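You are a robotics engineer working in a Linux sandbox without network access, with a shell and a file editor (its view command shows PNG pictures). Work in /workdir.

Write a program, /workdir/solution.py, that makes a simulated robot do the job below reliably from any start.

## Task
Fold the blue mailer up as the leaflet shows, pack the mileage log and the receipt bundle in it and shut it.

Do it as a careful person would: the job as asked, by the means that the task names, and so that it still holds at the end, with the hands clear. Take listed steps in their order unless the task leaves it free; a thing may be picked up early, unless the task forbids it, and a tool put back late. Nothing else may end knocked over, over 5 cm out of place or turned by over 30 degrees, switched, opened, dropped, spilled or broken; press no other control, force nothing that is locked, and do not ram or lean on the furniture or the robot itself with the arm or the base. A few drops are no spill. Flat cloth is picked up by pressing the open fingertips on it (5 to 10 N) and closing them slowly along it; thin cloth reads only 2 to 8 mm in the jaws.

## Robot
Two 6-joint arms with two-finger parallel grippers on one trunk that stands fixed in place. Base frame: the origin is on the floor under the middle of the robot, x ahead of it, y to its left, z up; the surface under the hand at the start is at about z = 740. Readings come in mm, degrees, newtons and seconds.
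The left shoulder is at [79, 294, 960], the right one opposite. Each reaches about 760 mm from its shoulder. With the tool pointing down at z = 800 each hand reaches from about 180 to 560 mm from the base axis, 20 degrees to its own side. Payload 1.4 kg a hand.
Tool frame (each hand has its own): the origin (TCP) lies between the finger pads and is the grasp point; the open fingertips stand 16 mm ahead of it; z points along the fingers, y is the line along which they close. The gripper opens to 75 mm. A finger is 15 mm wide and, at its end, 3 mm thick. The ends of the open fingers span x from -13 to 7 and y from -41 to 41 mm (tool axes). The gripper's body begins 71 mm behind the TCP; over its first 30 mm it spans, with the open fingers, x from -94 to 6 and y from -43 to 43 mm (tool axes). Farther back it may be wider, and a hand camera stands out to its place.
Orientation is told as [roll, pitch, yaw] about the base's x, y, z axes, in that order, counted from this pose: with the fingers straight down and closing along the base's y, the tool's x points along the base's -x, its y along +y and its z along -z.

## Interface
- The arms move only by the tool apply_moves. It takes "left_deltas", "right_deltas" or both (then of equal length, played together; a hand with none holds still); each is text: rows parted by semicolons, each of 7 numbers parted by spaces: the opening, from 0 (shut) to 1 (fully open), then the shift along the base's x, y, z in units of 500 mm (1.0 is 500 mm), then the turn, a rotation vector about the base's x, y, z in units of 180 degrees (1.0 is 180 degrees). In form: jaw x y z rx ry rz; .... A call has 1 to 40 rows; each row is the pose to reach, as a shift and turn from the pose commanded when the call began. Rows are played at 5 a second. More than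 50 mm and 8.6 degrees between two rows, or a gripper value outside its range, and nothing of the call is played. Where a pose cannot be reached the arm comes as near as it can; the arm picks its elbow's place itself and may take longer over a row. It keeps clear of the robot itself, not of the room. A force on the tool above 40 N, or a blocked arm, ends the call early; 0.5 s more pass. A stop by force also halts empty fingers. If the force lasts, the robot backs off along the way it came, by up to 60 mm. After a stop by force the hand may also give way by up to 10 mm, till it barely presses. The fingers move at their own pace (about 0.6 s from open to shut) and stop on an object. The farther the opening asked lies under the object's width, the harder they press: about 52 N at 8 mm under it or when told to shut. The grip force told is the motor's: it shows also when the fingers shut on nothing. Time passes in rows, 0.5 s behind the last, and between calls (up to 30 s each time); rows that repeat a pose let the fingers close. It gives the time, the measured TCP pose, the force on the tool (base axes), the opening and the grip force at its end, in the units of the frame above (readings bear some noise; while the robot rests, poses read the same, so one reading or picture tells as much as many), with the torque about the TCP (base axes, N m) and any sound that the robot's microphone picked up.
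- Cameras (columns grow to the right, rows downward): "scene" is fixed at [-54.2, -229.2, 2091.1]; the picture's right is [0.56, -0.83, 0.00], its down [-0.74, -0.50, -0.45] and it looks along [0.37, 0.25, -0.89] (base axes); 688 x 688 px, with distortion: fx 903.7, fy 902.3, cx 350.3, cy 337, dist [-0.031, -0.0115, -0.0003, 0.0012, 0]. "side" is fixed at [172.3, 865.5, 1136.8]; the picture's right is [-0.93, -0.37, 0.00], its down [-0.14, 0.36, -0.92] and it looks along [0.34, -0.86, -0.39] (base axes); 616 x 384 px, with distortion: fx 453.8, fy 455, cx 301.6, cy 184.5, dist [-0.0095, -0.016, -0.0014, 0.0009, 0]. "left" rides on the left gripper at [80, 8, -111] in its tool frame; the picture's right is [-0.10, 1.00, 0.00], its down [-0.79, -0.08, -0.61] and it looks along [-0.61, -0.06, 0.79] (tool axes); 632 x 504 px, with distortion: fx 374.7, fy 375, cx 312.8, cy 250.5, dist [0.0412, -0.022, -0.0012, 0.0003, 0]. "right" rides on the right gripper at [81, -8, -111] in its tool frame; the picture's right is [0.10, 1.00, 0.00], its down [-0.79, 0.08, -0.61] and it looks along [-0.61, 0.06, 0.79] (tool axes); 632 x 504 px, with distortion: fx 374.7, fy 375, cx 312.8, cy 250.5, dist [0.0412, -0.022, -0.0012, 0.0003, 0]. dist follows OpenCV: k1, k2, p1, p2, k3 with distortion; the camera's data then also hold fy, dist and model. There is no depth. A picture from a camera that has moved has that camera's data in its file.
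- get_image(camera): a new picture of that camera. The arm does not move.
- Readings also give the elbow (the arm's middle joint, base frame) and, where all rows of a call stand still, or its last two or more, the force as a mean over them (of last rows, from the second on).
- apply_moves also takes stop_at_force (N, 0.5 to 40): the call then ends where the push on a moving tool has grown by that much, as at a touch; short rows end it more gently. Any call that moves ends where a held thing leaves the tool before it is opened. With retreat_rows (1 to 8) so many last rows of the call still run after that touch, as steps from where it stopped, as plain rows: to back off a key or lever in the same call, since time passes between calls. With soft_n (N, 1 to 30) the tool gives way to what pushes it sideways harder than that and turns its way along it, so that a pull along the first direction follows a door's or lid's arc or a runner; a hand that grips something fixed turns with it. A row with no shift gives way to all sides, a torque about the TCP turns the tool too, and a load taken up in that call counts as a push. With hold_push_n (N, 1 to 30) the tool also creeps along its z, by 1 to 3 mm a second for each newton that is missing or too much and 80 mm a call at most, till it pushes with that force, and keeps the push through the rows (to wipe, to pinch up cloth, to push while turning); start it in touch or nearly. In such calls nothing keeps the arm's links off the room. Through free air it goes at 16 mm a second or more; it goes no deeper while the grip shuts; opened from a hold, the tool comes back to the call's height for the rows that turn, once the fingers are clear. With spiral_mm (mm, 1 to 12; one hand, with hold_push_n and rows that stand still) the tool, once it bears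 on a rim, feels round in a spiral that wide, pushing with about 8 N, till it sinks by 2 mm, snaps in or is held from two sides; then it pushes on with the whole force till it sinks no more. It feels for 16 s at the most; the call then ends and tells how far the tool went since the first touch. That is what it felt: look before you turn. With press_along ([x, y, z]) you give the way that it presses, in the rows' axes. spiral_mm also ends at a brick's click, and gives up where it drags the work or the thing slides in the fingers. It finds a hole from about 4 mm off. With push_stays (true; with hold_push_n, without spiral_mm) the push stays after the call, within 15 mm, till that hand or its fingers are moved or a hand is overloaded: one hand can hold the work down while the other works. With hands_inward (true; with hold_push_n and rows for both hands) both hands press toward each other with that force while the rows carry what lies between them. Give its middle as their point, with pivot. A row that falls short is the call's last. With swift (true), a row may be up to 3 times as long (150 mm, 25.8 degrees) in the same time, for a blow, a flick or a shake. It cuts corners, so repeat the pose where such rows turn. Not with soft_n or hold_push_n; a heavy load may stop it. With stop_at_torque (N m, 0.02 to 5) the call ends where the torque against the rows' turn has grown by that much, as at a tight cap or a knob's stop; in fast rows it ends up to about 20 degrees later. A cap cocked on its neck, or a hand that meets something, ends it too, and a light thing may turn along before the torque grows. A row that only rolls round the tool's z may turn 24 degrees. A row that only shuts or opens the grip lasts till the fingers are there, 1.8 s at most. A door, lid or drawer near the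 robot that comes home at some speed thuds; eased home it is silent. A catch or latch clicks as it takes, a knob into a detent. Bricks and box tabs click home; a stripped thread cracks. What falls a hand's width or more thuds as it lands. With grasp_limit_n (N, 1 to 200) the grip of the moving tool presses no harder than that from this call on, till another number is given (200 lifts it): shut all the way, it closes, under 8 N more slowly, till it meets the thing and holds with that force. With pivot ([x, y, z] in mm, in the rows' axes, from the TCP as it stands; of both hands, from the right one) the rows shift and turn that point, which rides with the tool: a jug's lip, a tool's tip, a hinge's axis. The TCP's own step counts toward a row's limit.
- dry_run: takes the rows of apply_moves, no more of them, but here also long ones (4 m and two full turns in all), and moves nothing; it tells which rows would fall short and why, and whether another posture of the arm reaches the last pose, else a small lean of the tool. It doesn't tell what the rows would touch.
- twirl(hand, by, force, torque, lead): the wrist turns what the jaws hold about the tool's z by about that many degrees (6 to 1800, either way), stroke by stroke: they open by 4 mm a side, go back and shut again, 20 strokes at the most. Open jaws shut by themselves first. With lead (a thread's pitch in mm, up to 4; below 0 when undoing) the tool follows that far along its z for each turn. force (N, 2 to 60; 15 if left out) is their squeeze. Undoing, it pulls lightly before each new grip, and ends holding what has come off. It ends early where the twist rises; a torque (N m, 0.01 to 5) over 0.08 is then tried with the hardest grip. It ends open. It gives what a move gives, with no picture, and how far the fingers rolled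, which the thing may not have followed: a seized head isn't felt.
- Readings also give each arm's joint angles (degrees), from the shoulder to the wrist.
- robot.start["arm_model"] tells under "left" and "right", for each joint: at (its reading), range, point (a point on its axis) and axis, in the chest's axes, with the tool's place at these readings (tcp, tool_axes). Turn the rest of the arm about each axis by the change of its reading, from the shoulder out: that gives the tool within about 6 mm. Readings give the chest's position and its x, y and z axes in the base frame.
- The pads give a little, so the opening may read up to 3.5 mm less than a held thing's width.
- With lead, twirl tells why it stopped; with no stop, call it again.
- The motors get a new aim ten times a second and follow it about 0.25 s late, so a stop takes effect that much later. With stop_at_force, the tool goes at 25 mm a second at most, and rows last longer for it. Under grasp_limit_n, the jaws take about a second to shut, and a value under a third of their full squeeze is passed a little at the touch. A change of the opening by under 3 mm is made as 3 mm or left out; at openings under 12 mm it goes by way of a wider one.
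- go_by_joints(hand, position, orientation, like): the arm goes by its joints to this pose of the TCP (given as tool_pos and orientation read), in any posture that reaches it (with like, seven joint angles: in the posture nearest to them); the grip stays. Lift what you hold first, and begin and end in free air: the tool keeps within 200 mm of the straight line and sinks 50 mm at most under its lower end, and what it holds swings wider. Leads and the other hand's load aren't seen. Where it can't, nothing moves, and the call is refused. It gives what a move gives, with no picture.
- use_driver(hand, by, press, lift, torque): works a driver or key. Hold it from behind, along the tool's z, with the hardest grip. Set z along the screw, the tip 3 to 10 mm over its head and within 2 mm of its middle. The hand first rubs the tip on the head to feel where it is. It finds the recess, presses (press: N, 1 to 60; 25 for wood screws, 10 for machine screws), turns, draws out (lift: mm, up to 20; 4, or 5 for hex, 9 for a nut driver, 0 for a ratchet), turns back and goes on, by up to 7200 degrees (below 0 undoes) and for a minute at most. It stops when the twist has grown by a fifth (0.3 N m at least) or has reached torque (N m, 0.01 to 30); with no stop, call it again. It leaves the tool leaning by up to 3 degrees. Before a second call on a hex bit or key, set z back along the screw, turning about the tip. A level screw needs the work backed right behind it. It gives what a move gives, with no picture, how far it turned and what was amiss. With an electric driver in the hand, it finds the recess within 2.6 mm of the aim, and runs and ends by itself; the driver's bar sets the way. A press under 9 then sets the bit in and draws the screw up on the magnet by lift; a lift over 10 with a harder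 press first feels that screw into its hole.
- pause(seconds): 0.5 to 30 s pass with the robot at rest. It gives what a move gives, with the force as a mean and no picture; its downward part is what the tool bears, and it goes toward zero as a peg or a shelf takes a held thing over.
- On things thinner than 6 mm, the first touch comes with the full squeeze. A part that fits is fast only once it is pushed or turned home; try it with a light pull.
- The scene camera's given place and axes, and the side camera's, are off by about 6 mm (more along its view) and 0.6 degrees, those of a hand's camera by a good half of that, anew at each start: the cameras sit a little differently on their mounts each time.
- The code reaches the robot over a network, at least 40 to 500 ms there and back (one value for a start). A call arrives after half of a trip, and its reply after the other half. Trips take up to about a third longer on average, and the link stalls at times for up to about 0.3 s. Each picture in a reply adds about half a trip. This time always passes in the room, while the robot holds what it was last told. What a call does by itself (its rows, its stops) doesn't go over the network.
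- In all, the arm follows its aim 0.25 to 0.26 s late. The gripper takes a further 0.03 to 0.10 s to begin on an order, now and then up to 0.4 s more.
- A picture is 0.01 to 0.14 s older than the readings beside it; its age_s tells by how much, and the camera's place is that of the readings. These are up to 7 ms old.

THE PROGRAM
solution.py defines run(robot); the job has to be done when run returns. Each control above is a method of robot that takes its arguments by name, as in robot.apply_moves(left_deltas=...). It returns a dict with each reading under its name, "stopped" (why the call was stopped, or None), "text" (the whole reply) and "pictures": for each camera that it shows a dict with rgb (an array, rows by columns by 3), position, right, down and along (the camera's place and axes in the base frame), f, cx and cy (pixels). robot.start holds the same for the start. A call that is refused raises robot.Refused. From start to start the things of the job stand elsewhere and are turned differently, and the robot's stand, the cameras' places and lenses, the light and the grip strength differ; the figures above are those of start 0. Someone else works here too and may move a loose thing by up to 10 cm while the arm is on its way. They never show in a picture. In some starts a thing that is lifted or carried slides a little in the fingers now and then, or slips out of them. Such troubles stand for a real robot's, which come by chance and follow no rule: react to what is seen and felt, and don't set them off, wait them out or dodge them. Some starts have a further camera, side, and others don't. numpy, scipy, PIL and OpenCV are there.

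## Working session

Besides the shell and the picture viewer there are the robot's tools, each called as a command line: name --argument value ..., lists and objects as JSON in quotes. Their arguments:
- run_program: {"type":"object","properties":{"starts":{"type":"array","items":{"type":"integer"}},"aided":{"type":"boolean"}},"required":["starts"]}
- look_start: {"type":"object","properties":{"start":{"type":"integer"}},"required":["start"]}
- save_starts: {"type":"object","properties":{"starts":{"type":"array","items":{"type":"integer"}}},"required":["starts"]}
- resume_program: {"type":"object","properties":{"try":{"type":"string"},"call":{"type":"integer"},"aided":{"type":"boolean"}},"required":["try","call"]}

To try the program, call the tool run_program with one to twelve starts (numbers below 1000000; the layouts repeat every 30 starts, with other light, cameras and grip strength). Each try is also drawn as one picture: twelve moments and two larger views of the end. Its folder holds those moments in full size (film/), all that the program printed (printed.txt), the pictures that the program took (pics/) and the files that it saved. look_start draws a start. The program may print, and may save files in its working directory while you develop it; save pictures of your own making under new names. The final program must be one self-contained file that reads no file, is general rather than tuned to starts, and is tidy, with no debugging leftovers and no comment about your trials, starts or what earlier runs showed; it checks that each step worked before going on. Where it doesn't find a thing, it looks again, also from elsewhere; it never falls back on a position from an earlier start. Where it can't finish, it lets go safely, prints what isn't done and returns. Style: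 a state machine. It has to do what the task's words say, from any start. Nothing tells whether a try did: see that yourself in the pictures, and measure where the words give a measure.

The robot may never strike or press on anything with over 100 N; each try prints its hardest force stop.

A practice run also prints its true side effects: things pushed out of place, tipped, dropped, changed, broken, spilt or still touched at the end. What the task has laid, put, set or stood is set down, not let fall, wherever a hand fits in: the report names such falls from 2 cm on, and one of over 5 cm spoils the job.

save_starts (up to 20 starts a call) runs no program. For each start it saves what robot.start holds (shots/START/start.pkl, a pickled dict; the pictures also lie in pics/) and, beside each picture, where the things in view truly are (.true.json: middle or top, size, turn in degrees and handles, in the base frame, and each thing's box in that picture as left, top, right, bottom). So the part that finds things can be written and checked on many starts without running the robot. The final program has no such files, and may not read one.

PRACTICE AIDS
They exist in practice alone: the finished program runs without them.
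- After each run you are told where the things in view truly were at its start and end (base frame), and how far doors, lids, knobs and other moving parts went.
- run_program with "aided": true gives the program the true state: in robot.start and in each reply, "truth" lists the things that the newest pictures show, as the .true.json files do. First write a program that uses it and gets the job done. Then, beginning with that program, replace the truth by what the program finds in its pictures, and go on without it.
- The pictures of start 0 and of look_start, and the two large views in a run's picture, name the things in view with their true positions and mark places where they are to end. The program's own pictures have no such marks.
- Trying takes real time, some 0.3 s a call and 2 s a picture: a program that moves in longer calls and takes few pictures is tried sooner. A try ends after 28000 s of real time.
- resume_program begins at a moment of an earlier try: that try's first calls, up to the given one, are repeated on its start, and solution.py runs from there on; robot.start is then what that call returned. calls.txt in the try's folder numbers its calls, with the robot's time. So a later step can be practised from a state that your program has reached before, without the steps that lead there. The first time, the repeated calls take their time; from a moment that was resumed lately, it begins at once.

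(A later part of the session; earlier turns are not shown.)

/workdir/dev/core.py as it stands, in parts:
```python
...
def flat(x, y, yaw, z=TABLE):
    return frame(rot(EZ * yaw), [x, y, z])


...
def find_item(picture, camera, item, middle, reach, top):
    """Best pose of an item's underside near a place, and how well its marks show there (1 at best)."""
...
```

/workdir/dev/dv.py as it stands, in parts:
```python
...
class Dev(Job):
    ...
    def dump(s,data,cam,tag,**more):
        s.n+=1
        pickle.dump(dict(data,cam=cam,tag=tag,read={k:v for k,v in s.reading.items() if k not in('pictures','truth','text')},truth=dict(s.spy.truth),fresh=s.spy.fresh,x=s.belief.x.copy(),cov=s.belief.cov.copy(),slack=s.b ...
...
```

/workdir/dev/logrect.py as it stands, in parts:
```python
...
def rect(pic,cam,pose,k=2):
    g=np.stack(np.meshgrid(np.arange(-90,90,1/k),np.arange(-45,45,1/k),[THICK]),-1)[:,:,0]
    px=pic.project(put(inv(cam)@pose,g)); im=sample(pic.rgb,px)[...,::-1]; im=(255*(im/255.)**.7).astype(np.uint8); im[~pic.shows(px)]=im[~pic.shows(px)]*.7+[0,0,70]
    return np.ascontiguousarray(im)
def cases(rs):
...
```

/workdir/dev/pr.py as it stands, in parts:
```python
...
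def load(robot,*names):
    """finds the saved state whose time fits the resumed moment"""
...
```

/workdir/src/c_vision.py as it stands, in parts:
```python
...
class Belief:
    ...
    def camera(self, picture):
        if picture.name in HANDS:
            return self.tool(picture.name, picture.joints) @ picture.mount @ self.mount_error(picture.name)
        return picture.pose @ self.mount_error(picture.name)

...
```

```bash
cd /workdir; sed -n 421,820p src/e_steps.py
```

```text
    def fold_ears(self, hand):
        def loose():
            return [wall for wall in ('back', 'front') if self.belief.angle(f'{hand} {wall} ear') < 72]

        for wall in loose():
            self.fold_ear(hand, wall)
        self.park(hand)
        return not loose()

    def raise_strip(self, hand):
        """The other hand lifts the mailer to offer the strip, which is pinched and stood up as it is put back."""
        other, name, place = OTHER[hand], hand + ' outer wall', ROLL_PLACE[hand]
        self.relax(other)
        self.carry_with(other, 'front wall' if hand == 'left' else 'base')
        start = self.belief.mailer()
        self.move(hold=1, **{other: [self.held_at(frame(p=15 * EZ) @ start, 80), self.held_at(frame(p=70 * EZ) @ start, 58),
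                                     self.held_at(STRIP_OFFER[hand], 45)]})
        if hand == 'left':
            self.belief.expect('front wall', 50, 8)
        self.belief.loosen(Belief.PLACE, [4, 4, 4, 2, 2, 2])
        self.look('scene')
        outer = self.belief.angle(name)
        self.go(hand, self.strip_way(hand, outer, y=225, width=50))
        self.look(hand)
        here = self.belief.mailer()
        self.move(step=10, hold=1, **{hand: [self.strip_way(hand, outer, y=190, width=50), self.strip_way(hand, outer, width=24)]})
        self.pinch(hand)
        stages = [(between(here, place, 0.3), 55, 25), (frame(p=30 * EZ) @ place, 70, 55), (place, 78, 75), (place, 90, 88)]
        self.move(step=10, **{other: [self.held_at(pose, front) for pose, front, _ in stages],
                              hand: [self.strip_way(hand, angle, pose) for pose, _, angle in stages]})
        self.belief.expect(name, 40, 6)
        self.grip(hand, 30)
        self.move(step=15, **{hand: [drawn_back(self.goal[hand], 80)]})
        self.press_down()
        self.measure(hand, name, 20, 0)
        return self.belief.angle(name) > 22

    def right_back_wall(self):
        """Pushes the lid's left wing forward, so that the back wall stays nearly upright."""
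        def way(angle, gap=0):
            return self.against('left lid wing', 0, [155, 98], lean(38, 101, 192), gap, {'back wall': angle})

        start = self.belief.angle('back wall')
        self.go('left', drawn_back(way(start, 12), 45))
        self.move(step=10, hold=1, left=[way(start, 12)] + [way(a) for a in np.linspace(start, 100, 4)])
        self.move(step=15, left=[drawn_back(self.goal['left'], 60)])
        self.belief.expect('back wall', 89, 4)
        self.measure('left', 'back wall', 78)
        return self.belief.angle('back wall') > 81

    def roll_way(self, hand, outer, curl, width=None):
        """One fingertip curls the inner wall over while the other keeps the outer wall up."""
        s, top = SIDE[hand], min(92, max(curl / 2, curl - 12))
        poses = unfolded({hand + ' outer wall': outer, hand + ' wall top': top, hand + ' inner wall': curl - top})
        inner, wall = poses[hand + ' inner wall'], poses[hand + ' outer wall']
        upper = put(inner, [-16, s * (INNER_Y + 34), 0])
        lower = put(wall, [-16, s * (OUTER_Y + np.interp(curl, [110, 180], [42, 22])), 0])
        across = lower - upper
        slope = min(45, max(0, math.degrees(math.atan2(-across[2], s * across[1]))))
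        width = norm(across) if width is None else width
        way = self.at(upper, lean(slope, s * 90, 180) @ rot(EY * -27), width, pad(-s, width))
        push = np.interp(curl, [0, 25, 90, 150], [1.2, 3.5, 3.5, 2]) * (inner[:3, 2] * [0, curl < 90, 1])
        return pressing(way, self.belief.mailer()[:3, :3] @ push)

    def expect_strip(self, hand, angles, spread):
        for name, angle in zip(('outer wall', 'wall top', 'inner wall'), angles):
            self.belief.expect(f'{hand} {name}', angle, spread)

    def ease_front_wall(self):
        """A front wall that leans in at all stands in the way of the side's top."""
        mailer, way = self.belief.mailer(), self.goal['right']
        turn = mailer @ folded('front wall', 87 - self.belief.angle('front wall')) @ inv(mailer)
        self.move(hold=1, right=[way._replace(pose=turn @ way.pose)])
        self.belief.expect('front wall', 87, 1.5)

    def roll_strip(self, hand):
        """The strip is straight, or has sprung back from an earlier try. The outer wall has to be up before it is curled."""
        outer, top, inner = (self.belief.angle(f'{hand} {name}') for name in ('outer wall', 'wall top', 'inner wall'))
        if top + inner < 25:
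            start, outward = self.roll_way(hand, outer, top + inner, 30), self.belief.mailer()[:3, 1] * SIDE[hand]
            self.go(hand, shifted(start, 35 * outward + 25 * EZ))
            ways = [shifted(start, 20 * outward - 10 * EZ), start, self.roll_way(hand, 65, 10, 30), self.roll_way(hand, 88, 25, 45)]
        else:
            self.go(hand, drawn_back(self.roll_way(hand, outer, 70, 62), 40))
            self.look(hand)
            ways = [self.roll_way(hand, angle, 70, width) for angle, width in ((outer, 62), (70, 56), (90, None))]
        self.move(step=8, turn=4, hold=1, **{hand: ways + [self.roll_way(hand, 90, curl) for curl in (50, 75, 90, 105, 115)
                                                           if curl > top + inner - 35]})
        self.expect_strip(hand, (48, 52, 52), 8)
        self.wait(SETTING_TIME)
        self.move(step=8, turn=4, **{hand: [self.roll_way(hand, 90, curl) for curl in (135, 150)] + [self.astride(hand, 34, 24)]})
        if self.tip_on_mailer(hand)[2] > 44:
            raise Trouble('the fingers are not astride the wall')

    def flatten_wall(self, hand):
        """Squeezed low and on the way up, the inner wall rises enough for its tab to slide over the base."""
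        for _ in range(3):
            width = max(16, self.told[hand].width)
            self.move(step=6, hold=1, **{hand: [Way(self.goal[hand].pose, width), self.astride(hand, 18, width + 6)]})
            self.move(step=3, hold=2, **{hand: [self.astride(hand, 26, 14), self.astride(hand, 34, 6)]})
            if 7 < self.width(hand) < 11:
                return
        raise Trouble('the jaws do not flatten the wall')

    def seat_tab(self, hand):
        """The jaws stroke down the wall, closer each time, till the tab drops into its slot."""
        for widths in ((10, 9.3, 8.6), (9.6, 8.9, 8), (10.5, 9.2, 8.3)):
            self.flatten_wall(hand)
            for width in widths:
                if self.locked(hand):
                    return
                self.move(**{hand: [Way(self.goal[hand].pose, 14), self.astride(hand, 36, 14)]})
                self.move(hold=2, **{hand: [self.astride(hand, 36, width)]})
                self.move(step=3, hold=1, **{hand: [thrusting(self.astride(hand, height, width), 8) for height in (33, 16)]})
            if self.locked(hand):
                return

    def locked(self, hand):
        return self.clicks > self.clicks_before.setdefault(hand, self.clicks)

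    def press_wall_top(self, hand):
        s = SIDE[hand]
        self.grip(hand, 16)
        top = self.at([-24, s * 78, 58], lean(17, 180, 180 + s * 28), 0)
        self.move(**{hand: [self.astride(hand, 45, 26), self.astride(hand, 74, 26), raised(top, 16)]}, hold=2)
        self.move(step=6, hold=2, **{hand: [top, thrusting(top, 16)]})
        self.move(**{hand: [top, raised(top, 16)]})

    def lock_wall(self, hand):
        """Rolls the strip over the ears, till its tab clicks into the slot."""
        if not self.locked(hand):
            if hand == 'left':
                self.ease_front_wall()
            self.roll_strip(hand)
            self.seat_tab(hand)
            self.press_wall_top(hand)
        if self.locked(hand):
            self.expect_strip(hand, (90, 93, 87), 1)
            for name in (hand + ' front ear', hand + ' back ear', 'back wall'):
                self.belief.expect(name, 90, 1.5)
        return self.locked(hand)


# ---------------------------------------------------------------- packing

ABOVE = np.array([-14.0, 0, 66])


class Packing(Folding):
    def in_mailer(self, level, end, off=(0, 0, 0)):
        """Where an item is let go: leaning to the front, so that the fingers stay clear of the lid."""
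        return self.belief.mailer() @ frame(rot(EY * -12) @ rot(EZ * 90 * end), np.add([8, 0, CARD + level + 9], off))

    def plan_grip(self, pose, level):
        """A grip (the tool in the item's frame) with which the right hand reaches both the item and the mailer."""
        for cant, tilt, camera in itertools.product((0, 5, -5, 10, -10), (15, 5, 25, -5, 35), (0, 180)):
            grip = frame(rot(EX * cant) @ lean(tilt, camera, camera), [0, 0, 3 + abs(cant) / 3]) @ frame(p=-TIP)
            end = 1 if camera else -1
            poses = [frame(p=h * EZ) @ pose for h in (0, 70)] + [self.in_mailer(level, end), self.in_mailer(0, end, ABOVE)]
            if all(self.reaches('right', Way(pose @ grip, 70), 8) for pose in poses):
                return grip, end
        raise Trouble('the right hand cannot reach the item')

    def see_item(self, camera, item, middle, reach, top=TABLE + TRAY + THICK, least=None):
        picture = self.picture(camera)
        eye = self.belief.camera(picture)
        pose, fit = find_item(picture, eye, item, middle, reach, top)
        return centre_item(picture, eye, item, pose) if fit > (least or item.least) else None

    def seen_grip(self, item, grip):
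        """The grip as the hand's camera shows it, for the item may have slid."""
        picture, tool = self.picture('right'), self.tool('right')
        return inv(centre_item(picture, self.belief.camera(picture), item, tool @ inv(grip))) @ tool

    def locate(self, item):
        for camera in self.viewpoints('right'):
            pose = self.see_item(camera, item, (430, -200), 320)
            if pose is not None:
                return pose

    def pick(self, item, pose, level):
        """Returns the grip and which way round the item is to go in."""
        for _ in range(5):
            if pose is None:
                raise Trouble(f'the {item.name} is nowhere to be seen')
            grip, end = self.plan_grip(pose, level)
            self.go('right', raised(Way(pose @ grip, FULL_WIDTH), 60))
            aimed, pose = pose, self.see_item('right', item, pose[:2, 3], 110)
            if pose is None:
                pose = self.locate(item)
                continue
            if pose[:3, 0] @ aimed[:3, 0] < 0:
                pose = pose @ flat(0, 0, 180, 0)
            if max(apart(pose, aimed)) < 15:
                break
        else:
            raise Trouble(f'the {item.name} is not where it was seen')
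        way = Way(pose @ grip)
        self.move(step=8, hold=1, right=[raised(way, 35), way])
        self.grip('right', item.breadth - 5)
        if self.reading['right_gripper_force'] < 8 or abs(self.width('right') - item.breadth) > 6:
            self.grip('right', FULL_WIDTH)
            self.move(right=[raised(way, 70)])
            raise Trouble(f'the fingers do not have the {item.name}')
        self.load = item, way
        grip = frame(p=(inv(pose) @ (self.tool('right') - way.pose))[:3, 3] * [1, 0, 1]) @ grip
        self.move(step=12, right=[raised(way, 70)])
        return grip, end

    def lies_inside(self, item, level):
        top = TABLE + CARD + level + THICK
        return self.see_item('right', item, self.belief.mailer()[:2, 3], 30, top, item.least_packed) is not None

    def pack(self, item, level):
        pose = self.locate(item)
        if item.name in self.put_in and (pose is None or apart(pose, self.belief.mailer())[0] < 45):
            return True
        grip, end = self.pick(item, pose, level)
        above = Way(self.in_mailer(0, end, ABOVE) @ grip)
        self.move(step=25, right=[Way(self.in_mailer(0, end, ABOVE - 200 * EY) @ grip)])
        self.look('scene')
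        self.move(step=25, hold=1, right=[above])
        self.look('right')
        grip = self.seen_grip(item, grip)
        self.move(step=6, hold=1, right=[Way(self.in_mailer(0, end, ABOVE) @ grip), Way(self.in_mailer(level, end) @ grip)])
        self.load = None
        self.put_in.add(item.name)
        self.grip('right', item.breadth + 5)
        self.move(step=8, hold=1, right=[above])
        packed = self.lies_inside(item, level)
        self.park('right')
        return packed


# ---------------------------------------------------------------- the lid

# How the hands are turned in the lid's frame, and for each flap the point of its crease about which they work.
FROM_TOP = aim([0, 0, 0], [-cos(35), sin(35), 0], x=-EY)[:3, :3]
SHUTTING = aim([0, 0, 0], [-cos(25), -sin(25), 0], x=EY)[:3, :3]
LID_FOLDS = {'tuck flap': (FROM_TOP, np.array([TUCK_X, -12, CARD / 2]), 40),
             **{hand + ' lid wing': (FROM_SIDE[hand], np.array([145, s * WING_Y, CARD / 2]), 33) for hand, s in SIDE.items()}}


class Shutting(Packing):
    def round_crease(self, name, angle, behind):
        """One fingertip on a flap of the lid at a fold angle, the other so far behind the lid."""
        R, spot, lever = LID_FOLDS[name]
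        along, inward = fold_axes(name, angle)
        tip = spot + lever * along - CARD / 2 * inward
        width = max(tip[2] + behind, 6)
        return Way(self.lid() @ frame(R, tip - R @ pad(np.sign(R[2, 1]), width)), width)

    def fingertip(self, hand, name):
        """The pushing finger's tip from a flap's crease: along the flat flap and off it."""
        R, spot, _ = LID_FOLDS[name]
        tip = put(inv(self.lid()) @ self.tool(hand), pad(np.sign(R[2, 1]), self.width(hand))) - spot
        return np.array([tip @ PANELS[name].out, tip[2]])

    def push_flap(self, hand, name, angle, behind, force):
        """The force lags the aim: ahead of the flap it would make the fingertip slide toward the crease."""
        way = self.round_crease(name, angle, behind)
        finger = pad(np.sign(LID_FOLDS[name][0][2, 1]), way.width)
        push = self.lid()[:3, :3] @ (force * fold_axes(name, angle - 15)[1] * [1, 1, behind > 0])
        bracing = self.goal[self.holder]
        reaction = (push * [-1, -1, 0], put(inv(bracing.pose) @ way.pose, finger))
        self.move(step=12, hold=1, **{hand: [way._replace(loads=[(push, finger)])],
                                      self.holder: [bracing._replace(loads=[*bracing.loads[:1], reaction])]})

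    def push_round(self, hand, name, most):
        """Pushes a flap round, step by step as it follows. Returns the force that this takes."""
        self.go(hand, drawn_back(self.round_crease(name, -25, 0), 50))
        self.look(hand)
        self.push_flap(hand, name, -25, 0, 0)
        angle, lever, extra = 0, LID_FOLDS[name][2], 0
        for _ in range(16):
            target = min(angle + 22, most + 12)
            force = crease_moment(name, 90) / np.clip(lever, 26, 45) + extra
            self.push_flap(hand, name, target, 14, force)
            angle, lever = heading(self.fingertip(hand, name)), norm(self.fingertip(hand, name))
            extra = np.clip(extra + (target - angle) / 22, -1.5, 2)
            self.belief.expect(name, 0.6 * angle, 8)
            if angle > most:
                return force
        raise Trouble(f'the {name} does not fold')

    def fold_wing(self, hand):
        """A wing has to stay square to the lid: it is squeezed toward the lid and springs back."""
        name = hand + ' lid wing'
        force = self.push_round(hand, name, 120)
        self.push_flap(hand, name, 138, 6, force)
        self.push_flap(hand, name, 150, 0, force)
        self.grip(hand, CARD - 0.47 * self.fingertip(hand, name)[0])
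        self.wait(SETTING_TIME)
        self.push_flap(hand, name, 130, 5, force / 2)
        self.push_flap(hand, name, 85, 10, 0)
        self.move(step=10, **{hand: [drawn_back(self.goal[hand], 50)]})
        self.belief.expect(name, 91, 5)
        self.measure(hand, name, 72, 50, 10)
        return self.belief.angle(name) > 78

    def fold_tuck(self):
        """The tuck flap is folded no farther than need be: its spring is what keeps the lid shut."""
        self.push_round('right', 'tuck flap', 82)
        self.wait(SETTING_TIME)
        self.push_flap('right', 'tuck flap', 45, 14, 0)
        self.move(step=10, right=[drawn_back(self.goal['right'], 50)])
        self.belief.expect('tuck flap', 58, 8)
        self.measure('right', 'tuck flap', 35, 10)
        return self.belief.angle('tuck flap') > 32

    def astride_tuck(self, lid, tuck, slant=20, behind=0, gap=0, extra=0):
        """With the lid this far shut: one fingertip on the tuck flap, the other on or behind the lid."""
        along, inward = fold_axes('tuck flap', tuck)
        tip = [TUCK_X, 20, CARD / 2] + 34 * along - (CARD / 2 + gap) * inward
        R, width = rot(EY * slant) @ SHUTTING, tip[2] / cos(slant) + behind
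        pose = self.belief.mailer() @ unfolded({'back wall': 90, 'lid': lid})['lid']
        push = pose[:3, :3] @ (blend({0: (-3.5, 0, 0.3), 35: (-3.5, 0, 2), 60: (-2.8, 0, 2)}, lid) + extra * EZ)
        return Way(pose @ frame(R, tip - R @ pad(-1, width)), width, [] if gap else [(push, TIP)])

    def felt_lid(self):
        """How far lid and tuck flap are folded, by the fingertips that lie on them."""
        rear, front = (self.tip_on_mailer('left', pad(finger, self.width('left'))) for finger in (1, -1))
        out = rear - [WALL_X, 0, CARD / 2 + WALL_H]
        lid = heading([out[2], -out[0]]) + math.degrees(CARD / 2 / norm(out[::2]))
        out = put(inv(unfolded({'back wall': 90, 'lid': lid})['lid']), front) - [TUCK_X, 0, CARD / 2]
        return lid, heading(out[::2]) + math.degrees(CARD / 2 / norm(out[::2]))

    def on_lid(self, lid, tilt, width, force):
        """The rear fingertip on the lid."""
        R = rot(EY * (lid - tilt)) @ SHUTTING
        pose = unfolded({'back wall': 90, 'lid': lid})['lid'] @ frame(R, [LID_X + 60, 20, 0] - R @ pad(1, width))
        return pressing(Way(self.belief.mailer() @ pose, width), -force * EZ)

    def watch_lid(self, lid, tuck):
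        """Returns the angles as seen. The belief is left with those that they would spring back to."""
        self.belief.lay_mailer(4, 2)
        self.belief.expect('lid', lid, 4)
        self.belief.expect('tuck flap', tuck, 6)
        self.belief.fit(self.picture('right'), 25)
        lid, tuck = self.belief.angle('lid'), self.belief.angle('tuck flap')
        self.belief.expect('lid', 0.6 * lid, 10)
        self.belief.expect('tuck flap', 75, 8)
        return lid, tuck

    def view_lid(self):
        """How far the lid is shut, as seen from the side, past the shut fingers."""
        self.go('right', self.at([-68, -190, 154], lean(40, -66, -66), 0))
        picture = self.picture('right')
        self.belief.lay_mailer(4, 2)
        self.belief.fit(picture, 25)
        lid = find_lid(picture, inv(self.belief.camera(picture)) @ self.belief.mailer(), self.belief.angles())
        self.belief.expect('lid', lid, 3)
        return lid

    def enter_tuck(self):
        """Turns the lid down with the tuck flap held just so far in that it passes the front wall."""
        self.go('right', self.at([-65, -175, 70], lean(30, -105, -105), 60))
        self.look('right')
        self.go('left', drawn_back(self.astride_tuck(self.belief.angle('lid'), self.belief.angle('tuck flap'), 8, 14), 35))
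        self.look('left')
        lid, tuck = self.belief.angle('lid'), self.belief.angle('tuck flap')
        target, fold, extra = min(lid + 10, 40), 122, 0
        self.move(step=8, hold=1, left=[self.astride_tuck(lid, tuck, 8, 14, 4), self.astride_tuck(min(lid + 3, 45), 85, 16, 10),
                                       self.astride_tuck(target - 2, 105, 20, 5), self.astride_tuck(target, fold)])
        for _ in range(14):
            lid, tuck = self.watch_lid(*self.felt_lid())
            if lid > 64:
                return
            fold += 0.6 * (np.clip(tuck, 115, 123) - tuck)
            extra = np.clip(extra + (target - lid + 2) / 20, -1, 2)
            if lid < 38 or tuck > 110:
                target = min(target + 9, lid + 14, 66)
            self.move(step=6, turn=4, hold=1, left=[self.astride_tuck(target, fold, extra=extra)])
        raise Trouble('the lid does not come down')

    def press_lid(self):
        self.move(step=6, turn=4, hold=1, left=[self.on_lid(68, 30, 42, 4), self.on_lid(70, 8, 56, 4)])
        self.move(step=5, turn=4, hold=2, left=[self.on_lid(80, 3, 56, 6), self.on_lid(90, 0, 56, 10)])
        self.wait(2 * SETTING_TIME)
        way = self.on_lid(90, 0, 56, 0)
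        self.move(step=2, left=[way, raised(way, 16)])
        self.move(left=[raised(way, 60)])
        for name in ('lid', 'tuck flap'):
            self.belief.expect(name, 90, 3)

    def shut_lid(self):
        """A lid that stays more than two thirds shut has its tuck flap inside, and needs only pressing."""
        if self.belief.angle('lid') < 8 or self.view_lid() < 62:
            self.enter_tuck()
        else:
            self.go('left', raised(self.on_lid(68, 30, 42, 0), 30))
        self.press_lid()
        self.park('left')
        shut = self.view_lid() > 85
        self.park('right')
        return shut
```

```bash
cd /workdir/dev; cat lr2.py; echo ------; cat logrect.py; echo -----; cat inhand.py; echo -----; cat dv.py; ls ../runs | tail -30
```

```text
from logrect import *
it=ITEMS[0]; ims=[]
for a in sys.argv[1:]:
    if ':' in a: r,a=a.split(':'); run=rdir(r)
    p,pic,b=load(run,int(a)); cam=b.camera(pic); t=p['truth'][it.name]
    p0,fit=find_item(pic,cam,it,t['centre'],110,t['centre'][2]+8); pose=centre_item(pic,cam,it,p0)
    T=flat(*t['centre'][:2],t['yaw'],t['centre'][2]-8); im=rect(pic,cam,T)
    for P,c in((p0,(0,0,255)),(pose,(0,255,255))):
        q=put(inv(T)@P,[[-56,-26,0],[56,-26,0],[56,26,0],[-56,26,0]])[:,:2]*2+[180,90]; cv2.polylines(im,[q.astype(np.int32)],True,c,1)
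    cv2.putText(im,f"{run[-7:]} {a} {fit:.2f}",(2,12),0,.42,(255,255,255),1)
    ims.append(np.vstack([im,cv2.resize(pic.rgb[::-1,::-1,::-1],(360,287))]))
while len(ims)%4: ims.append(ims[0]*0)
cv2.imwrite('/workdir/pics/v.png',np.vstack([np.hstack(ims[i:i+4]) for i in range(0,len(ims),4)]))
------
from ov import *
np.set_printoptions(precision=1,suppress=True)
def rect(pic,cam,pose,k=2):
    g=np.stack(np.meshgrid(np.arange(-90,90,1/k),np.arange(-45,45,1/k),[THICK]),-1)[:,:,0]
    px=pic.project(put(inv(cam)@pose,g)); im=sample(pic.rgb,px)[...,::-1]; im=(255*(im/255.)**.7).astype(np.uint8); im[~pic.shows(px)]=im[~pic.shows(px)]*.7+[0,0,70]
    return np.ascontiguousarray(im)
def cases(rs):
  for r in rs:
   for d in sorted(glob.glob('/workdir/runs/'+r+'*')):
    for f in sorted(glob.glob(d+'/snap_*_right.pkl')):
        n=int(f.split('snap_')[1][:3]); p=pickle.load(open(f,'rb')); T=p['truth']; m=T.get('blue mailer')
        if not p.get('own') or not m or n<40 or 'mileage log' not in p['fresh']: continue
        it=ITEMS[0]; t=T[it.name]; Bt=flat(*m['centre'][:2],m['yaw']+90); c=put(inv(Bt),t['centre'])
        kind='held' if norm(c[:2])<40 and c[2]>60 and abs(p['width']-52)<3 else 'in' if norm(c[:2])<40 and c[2]<20 and abs(p['width']-57)<1 else 'tray' if norm(c[:2])>100 and p['width']>70 and norm(np.subtract(t['centre'],p['read']['right_tool_pos'])[:2])<50 else None
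        if kind: yield d,n,kind,t,c
if __name__=='__main__':
  ims=[]; it=ITEMS[0]
  for d,n,kind,t,c in cases(sys.argv[1:]):
        p,pic,b=load(d,n); cam=b.camera(pic); B=b.mailer()
        if kind=='held': continue
        if kind=='tray': pose,fit=find_item(pic,cam,it,t['centre'],110,TABLE+TRAY+THICK)
        else: pose,fit=find_item(pic,cam,it,B[:2,3],30,TABLE+CARD+THICK)
        im=rect(pic,cam,pose)
        cv2.rectangle(im,(180-112,90-52),(180+112,90+52),(0,255,255),1); cv2.line(im,(180+88,38),(180+88,142),(0,0,255),1)
        cv2.putText(im,f"{d[-11:]} {n} {kind} {fit:.2f} dyaw {(heading(pose[:3,0])-t['yaw']+180)%360-180:.0f}",(2,12),0,.42,(255,255,255),1); ims.append(im)
  while len(ims)%4: ims.append(ims[0]*0)
  cv2.imwrite('/workdir/pics/v.png',np.vstack([np.hstack(ims[i:i+4]) for i in range(0,len(ims),4)]))
-----
from ov import *
from logrect import rect
import core,functools
np.set_printoptions(precision=1,suppress=True)
ims=[]
for r in sys.argv[1:]:
  for d in sorted(glob.glob('/workdir/runs/'+r+'*')):
    o=''
    for f in sorted(glob.glob(d+'/snap_*_right.pkl')):
        n=int(f.split('snap_')[1][:3]); p=pickle.load(open(f,'rb')); T=p['truth']; m=T.get('blue mailer')
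        if not p.get('own') or not m or n<40: continue
        Bt=flat(*m['centre'][:2],m['yaw']+90)
        for lv,it in enumerate(ITEMS):
            if it.name not in p['fresh']: continue
            c=put(inv(Bt),T[it.name]['centre'])
            held=norm(c[:2])<40 and c[2]>60; 
            inside=norm(c[:2])<40 and c[2]<40 and abs(p['width']-it.breadth-5)<1
            if not(held or inside): continue
            p,pic,b=load(d,n); b,seen=b.after(pic,25); cam=b.camera(pic); B=b.mailer()
            if held:
                tool=b.tool('right',pic.joints); tip=put(tool,TIP)
                pose=frame(B[:3,:3]@rot(EY*-12)@rot(EZ*90),tip)@frame(p=[0,0,-3])
            else: pose,fit=find_item(pic,cam,it,B[:2,3],30,TABLE+CARD+THICK*(lv+1))
            pose=centre_item(pic,cam,it,pose); s=put(inv(B)@pose,[0,0,8])
            o+=f" | {it.name[8:]} {'held' if held else 'in'} y {c[1]:+.0f} err {s[1]-c[1]:+.0f}"
            if held:
                im=rect(pic,cam,pose); h=56 if lv==0 else 50; cv2.rectangle(im,(180-2*h,90-52),(180+2*h,90+52),(0,255,255),1); ims.append(im)
    if o: print(d[-11:],o)
while len(ims)%4: ims.append(ims[0]*0)
cv2.imwrite('/workdir/pics/v.png',np.vstack([np.hstack(ims[i:i+4]) for i in range(0,len(ims),4)]))
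-----
from core import *
import sys,pickle,os,time,glob,traceback
np.set_printoptions(precision=1,suppress=True,linewidth=200)
FAKE=False
def short(n): return ''.join(w[0] for w in n.split())
TAGS='bw fw lears lraise rbw llock rears rraise rlock log bundle rwing tuck lwing shut'.split()
class Spy:
    """logs truth and odd texts"""
    def __init__(s,robot): s.calls=0; s.robot=robot; s.Refused=robot.Refused; s.start=robot.start; s.truth={}; s.fresh=[]; s.take(robot.start,True)
    def take(s,r,quiet=False):
        if r.get('truth'):
            s.fresh=[t['name'].replace('blue mailer ','') for t in r['truth']]; s.truth.update(zip(s.fresh,r['truth']))
        if 'left_tool_pos' in r:
            s.r=r; extra=[l[:150].replace('; the commanded pose is now the measured one','').replace('the held thing left the tool','LEFT') for l in r['text'].split('\n') if l and not l.startswith(('t:','left_','right_','chest','left joints','right joints','stops so far'))]
            if extra and not quiet: print('   >>',r['t'],extra)
        elif 'heard' in str(r.get('text')): print('   >> (pic)',[l for l in r['text'].split('\n') if 'heard' in l])
        return r
    def __getattr__(s,n):
        f=getattr(s.robot,n)
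        def call(**k):
            s.calls+=1; return s.take(f(**k))
        return call
    def angles(s):
        m=s.truth.get('blue mailer')
        if not m: return ''
        return f"box {np.round(m['centre']).astype(int).tolist()} {m['yaw']+90:.0f} tilt {m['tilt']} "+' '.join(f"{short(n)}={s.truth[n]['now']:.0f}" for n in CREASES if n in s.fresh and abs(s.truth[n]['now'])>.9)
class Dev(Job):
    until=None
    def __init__(s,robot):
        s.n=0; s.spy=Spy(robot); super().__init__(s.spy)
    def dump(s,data,cam,tag,**more):
        s.n+=1
        pickle.dump(dict(data,cam=cam,tag=tag,read={k:v for k,v in s.reading.items() if k not in('pictures','truth','text')},truth=dict(s.spy.truth),fresh=s.spy.fresh,x=s.belief.x.copy(),cov=s.belief.cov.copy(),slack=s.belief.slack.copy(),anchor=s.belief.anchor.copy(),root=s.belief.root,**more),open(f'snap_{s.n:03d}_{cam}.pkl','wb'))
    def picture(s,camera,tag=''):
        pic=super().picture(camera)
        s.dump(dict(rgb=pic.rgb,position=pic.pose[:3,3],right=pic.pose[:3,0],down=pic.pose[:3,1],along=pic.pose[:3,2],f=pic.focal[0],fy=pic.focal[1],cx=pic.centre[0],cy=pic.centre[1],dist=pic.dist),camera,tag,hidden=np.packbits(pic.hidden),joints=pic.joints,mount=pic.mount,width=pic.width,own=True); return pic
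    def look(s,camera,*a,**k):
        seen=None
        try: seen=super().look(camera,*a,**k); return seen
        finally:
            B=s.belief.mailer(); T=s.spy.truth
            err=' '.join(f"{short(n)}{s.belief.angle(n)-T[n]['now']:+.0f}" for n in CREASES if n in s.spy.fresh and abs(s.belief.angle(n)-T[n]['now'])>7)
            print(f"  look {s.n} {camera} {seen.met if seen else '-'}/{seen.due if seen else '-'} at {put(B,[0,0,1.5])} {heading(B[:3,0]):.0f} tilt {np.degrees(np.arccos(min(1,B[2,2]))):.0f}",' '.join(f'{short(n)}={a:.0f}' for n,a in s.belief.angles().items() if abs(a)>2),'| TRUE',s.spy.angles(),'| ERR '+err if err else '')
    def snap(s,tag,*cams):
        for c in cams or('side',):
            try: s.dump(s.listen(s.spy.get_image(camera=c))['pictures'][c],c,tag)
            except s.robot.Refused: pass
        print(f"[{tag}] t={s.reading['t']:.0f}",s.spy.angles())
    def move(s,**k):
        super().move(**k)
        f=sys._getframe(1).f_code.co_name
        if not FAKE and (f=='flatten_wall' and k['step']==3 or f=='seat_tab' and k.get('step')==3):
            h=[h for h in HANDS if h in k][0]; r=s.reading
            print(f"  {f[:4]} {h} t={r['t']} cmd={s.told[h].width:.1f} w={s.width(h)} G={r[h+'_gripper_force']} Fz={r[h+'_ft_force'][2]} tip={s.tip_on_mailer(h)} clicks={s.clicks}")
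    def peek(s,cam='side'): s.listen(s.spy.get_image(camera=cam))
    def say(s,tag,*hands,at=TIP):
        o=''; B=s.belief.mailer()
        for h in hands: o+=f" | {h[0].upper()} tip {put(inv(B)@s.tool(h),at)} F {B[:3,:3].T@np.array(s.reading.get(h+'_mean force',s.reading[h+'_ft_force']))} w {s.width(h)}"
        print(f' {tag}',s.spy.angles(),o)
    def trust(s):
        for n in CREASES:
            if n in s.spy.truth: s.belief.expect(n,s.spy.truth[n]['now'],1)
    def tag(s): return TAGS[len(PLAN)-len(s.plan)] if s.plan else 'end'
    def work(s):
        tag=s.tag(); s.save('pre_'+tag)
        nxt=super().work(); s.snap(tag,'scene')
        return None if tag==s.until else nxt
    def search(s):
        nxt=super().search(); s.save('search_'+s.tag()); return nxt
    def react(s,state,trouble):
        print('!!',s.tag(),state.__name__,'>'.join(f.name for f in traceback.extract_tb(trouble.__traceback__)[1:]),'call',s.spy.calls,'snap',s.n+1)
        s.snap('TROUBLE','scene','left','right','side'); s.save(f'trouble{s.spy.calls}')
        return super().react(state,trouble)
    def save(s,tag):
        if os.path.exists(f'state_{tag}.pkl'): tag+=f'_{s.spy.calls}'
        d={k:v for k,v in s.__dict__.items() if k not in('robot','spy','until') and not callable(v)}; d['reading']={k:v for k,v in s.reading.items() if k!='pictures'}
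        d['plan']=len(s.plan); d['hold']=s.hold and s.hold.__name__
        pickle.dump((d,s.spy.calls,s.spy.truth),open(f'state_{tag}.pkl','wb')); print('CP',tag,'call',s.spy.calls,'t',s.reading['t'])
    @classmethod
    def load(cls,robot,run,tag):
        s=cls.__new__(cls); s.robot=s.spy=Spy(robot); Job.__init__(s,s.spy)
        d,s.spy.calls,s.spy.truth=pickle.load(open(glob.glob(f'/workdir/runs/{run}*/state_{tag}.pkl')[0],'rb')); s.__dict__.update(d)
        s.plan=PLAN[len(PLAN)-d['plan']:]; s.hold=d['hold'] and getattr(Holding,d['hold'])
        return s
def _truth_pose(s,item):
    t=s.spy.truth.get(item.name); return t and np.array(t['centre'],float)
def _see_item(s,camera,item,*a,**k):
    pose=Job.see_item(s,camera,item,*a,**k); c=_truth_pose(s,item)
    if c is not None: print(f'  item {s.n} {camera} {item.name[:7]}',None if pose is None else put(inv(pose),c)-[0,0,8],'' if item.name in s.spy.fresh else 'stale', 'in box',put(inv(flat(*s.spy.truth['blue mailer']['centre'][:2],s.spy.truth['blue mailer']['yaw']+90)),c) if c[1]>20 else '')
    return pose
def _seen_grip(s,item,grip):
    new=Job.seen_grip(s,item,grip); c=_truth_pose(s,item)
    if c is not None: print(f'  held {s.n} {item.name[:7]} moved',(new-grip)[:3,3],'truth in new frame',put(new@inv(s.tool('right')),c)-[0,0,8],'' if item.name in s.spy.fresh else 'stale')
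    return new
Dev.see_item=_see_item; Dev.seen_grip=_seen_grip
093_start23
094_start1
094_start2
094_start20
094_start3
094_start4
094_start8
095_start3
096_start20
097_start3
098_start20
099_start20
100_start20
101_start20
102_start2
103_start2
104_start11
104_start14
104_start15
104_start16
104_start17
104_start5
104_start6
104_start9
105_start5
106_start5
107_start15
108_start15
109_start5
110_start5
```

```bash
cd /workdir/dev; python3 lr2.py 104_start15:62 63 64 65 && cat ov.py | head -40
```

```text
"""overlay of the stored belief, refitted, on snaps: ov.py run n1 n2 ..."""
import sys,glob,pickle,cv2,numpy as np,os
from core import *
def arms_of(run):
    N=int(run.split('start')[-1]); st=pickle.load(open(sorted(glob.glob(run+'/state_*.pkl') or glob.glob(f'/workdir/runs/*start{N}/state_*.pkl'))[0],'rb'))[0]; return st['arms']
def load(run,n):
    p=pickle.load(open(glob.glob(f'{run}/snap_{n:03d}_*.pkl')[0],'rb'))
    pic=Picture(p['cam'],p); pic.joints,pic.mount,pic.width=p.get('joints'),p.get('mount'),p.get('width')
    if 'hidden' in p: pic.hidden=np.unpackbits(p['hidden'])[:pic.blue.size].reshape(pic.blue.shape)
    b=Belief(arms_of(run)); b.x,b.cov,b.anchor,b.root=p['x'].copy(),p['cov'].copy(),p['anchor'].copy(),p['root']
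    b.slack=p.get('slack',np.where(abs(b.x[Belief.FOLDS])<1,.1,np.where(abs(b.x[Belief.FOLDS]-90)<1.5,1.5,5)))
    if pic.name in HANDS: b.last_joints={pic.name:pic.joints+30}
    return p,pic,b
def draw(pic,b,tag=''):
    e,_=b.edges(pic,b.camera(pic),b.mailer(),b.angles())
    im=np.ascontiguousarray(pic.rgb[...,::-1]); im=(255*(im/255.)**.8).astype(np.uint8); im[pic.hidden>0]=im[pic.hidden>0]*.6+[0,0,60]
    if len(e.panel):
        off,found=find_edges(pic.blue,e.pixels,e.normals,np.full(len(e.panel),4.))
        for u,ok in zip(e.pixels,found&(abs(off)<2)): cv2.circle(im,tuple(u.round().astype(int)),2,(0,255,0) if ok else (0,0,255),-1)
    if pic.name in HANDS: im=np.ascontiguousarray(im[::-1,::-1])
    else:
        u=pic.project(put(inv(b.camera(pic)),b.mailer()[:3,3])); k=2.2
        im=cv2.warpAffine(im,np.array([[k,0,316-k*u[0]],[0,k,252-k*u[1]]]),(632,504),flags=cv2.INTER_CUBIC)
    cv2.putText(im,tag,(4,18),0,.55,(0,0,0),3);cv2.putText(im,tag,(4,18),0,.55,(0,255,255),1); return im
def show(ims,cols=3,w=520):
    ims=[cv2.resize(i,(w,int(w*.8)),interpolation=cv2.INTER_AREA) for i in ims]; cols=min(cols,len(ims))
    while len(ims)%cols: ims.append(ims[0]*0)
    cv2.imwrite('/workdir/pics/v.png',np.vstack([np.hstack(ims[i:i+cols]) for i in range(0,len(ims),cols)]))
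def rdir(r): return sorted(glob.glob('/workdir/runs/'+r+'*'))[-1]
if __name__=='__main__':
    ims=[]
    for a in sys.argv[1:]:
        if ':' in a: r,a=a.split(':'); run=rdir(r)
        p,pic,b=load(run,int(a)); b,(d,m)=b.after(pic,25); ims.append(draw(pic,b,f'{a} {p["cam"]} {m}/{d} {p["tag"]}'))
    show(ims)
```

View /workdir/pics/v.png

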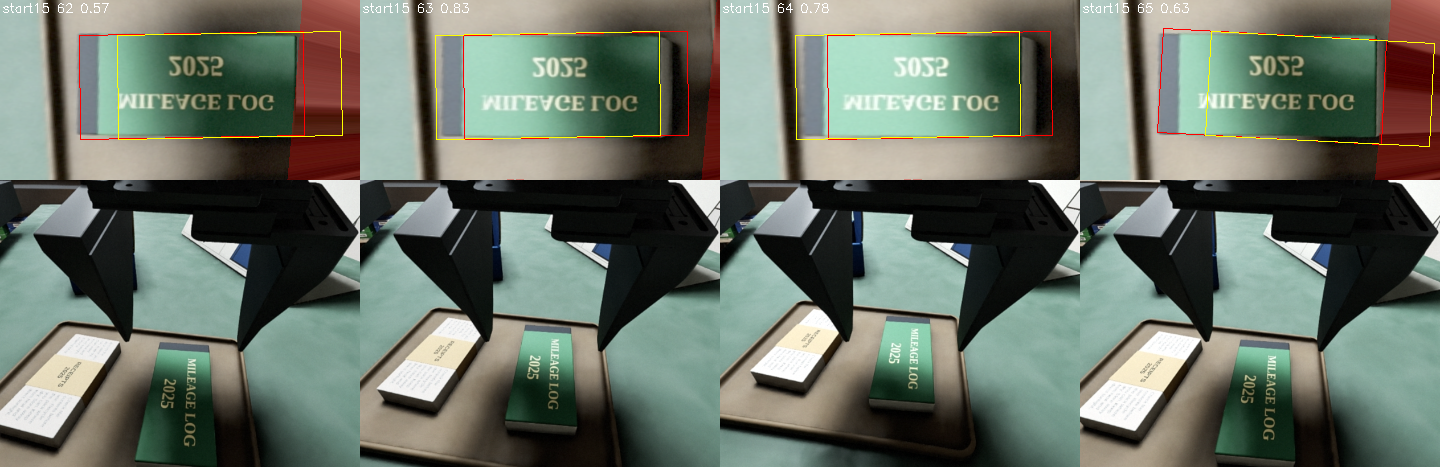

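```bash
cd /workdir/dev; cat > lr3.py <<'E'
from logrect import *
import pickle
# gather all log cases once
out=[]
for d,n,kind,t,c in cases(['08','09','10']):
    out.append((d,n,kind,t,c))
pickle.dump(out,open('logcases.pkl','wb'))
from collections import Counter
print(Counter((k) for _,_,k,_,_ in out), sorted({int(d.split('start')[-1]) for d,*_ in out}))
seen=set(); ims=[]
for d,n,kind,t,c in out:
    s=d.split('start')[-1]
    if kind!='tray' or s in seen: continue
    seen.add(s)
    p,pic,b=load(d,n); cam=b.camera(pic)
    pose,fit=find_item(pic,cam,ITEMS[0],t['centre'],110,TABLE+TRAY+THICK)
    if pose[:3,0]@flat(0,0,t['yaw'])[:3,0]<0: pose=pose@flat(-12,0,180,0)
    im=rect(pic,cam,pose); cv2.putText(im,f"{d[-11:]} {n} {fit:.2f}",(2,12),0,.42,(255,255,255),1)
    cv2.rectangle(im,(180-112,90-52),(180+112,90+52),(0,255,255),1); ims.append(im)
while len(ims)%4: ims.append(ims[0]*0)
cv2.imwrite('/workdir/pics/v.png',np.vstack([np.hstack(ims[i:i+4]) for i in range(0,len(ims),4)]))
E
time python3 lr3.py
```

```text
Counter({'tray': 50, 'held': 27, 'in': 20}) [0, 1, 2, 4, 5, 6, 7, 8, 10, 11, 12, 13, 14, 15, 16, 17, 21, 27]
real	0m3.732s
user	0m3.324s
sys	0m0.338s
```

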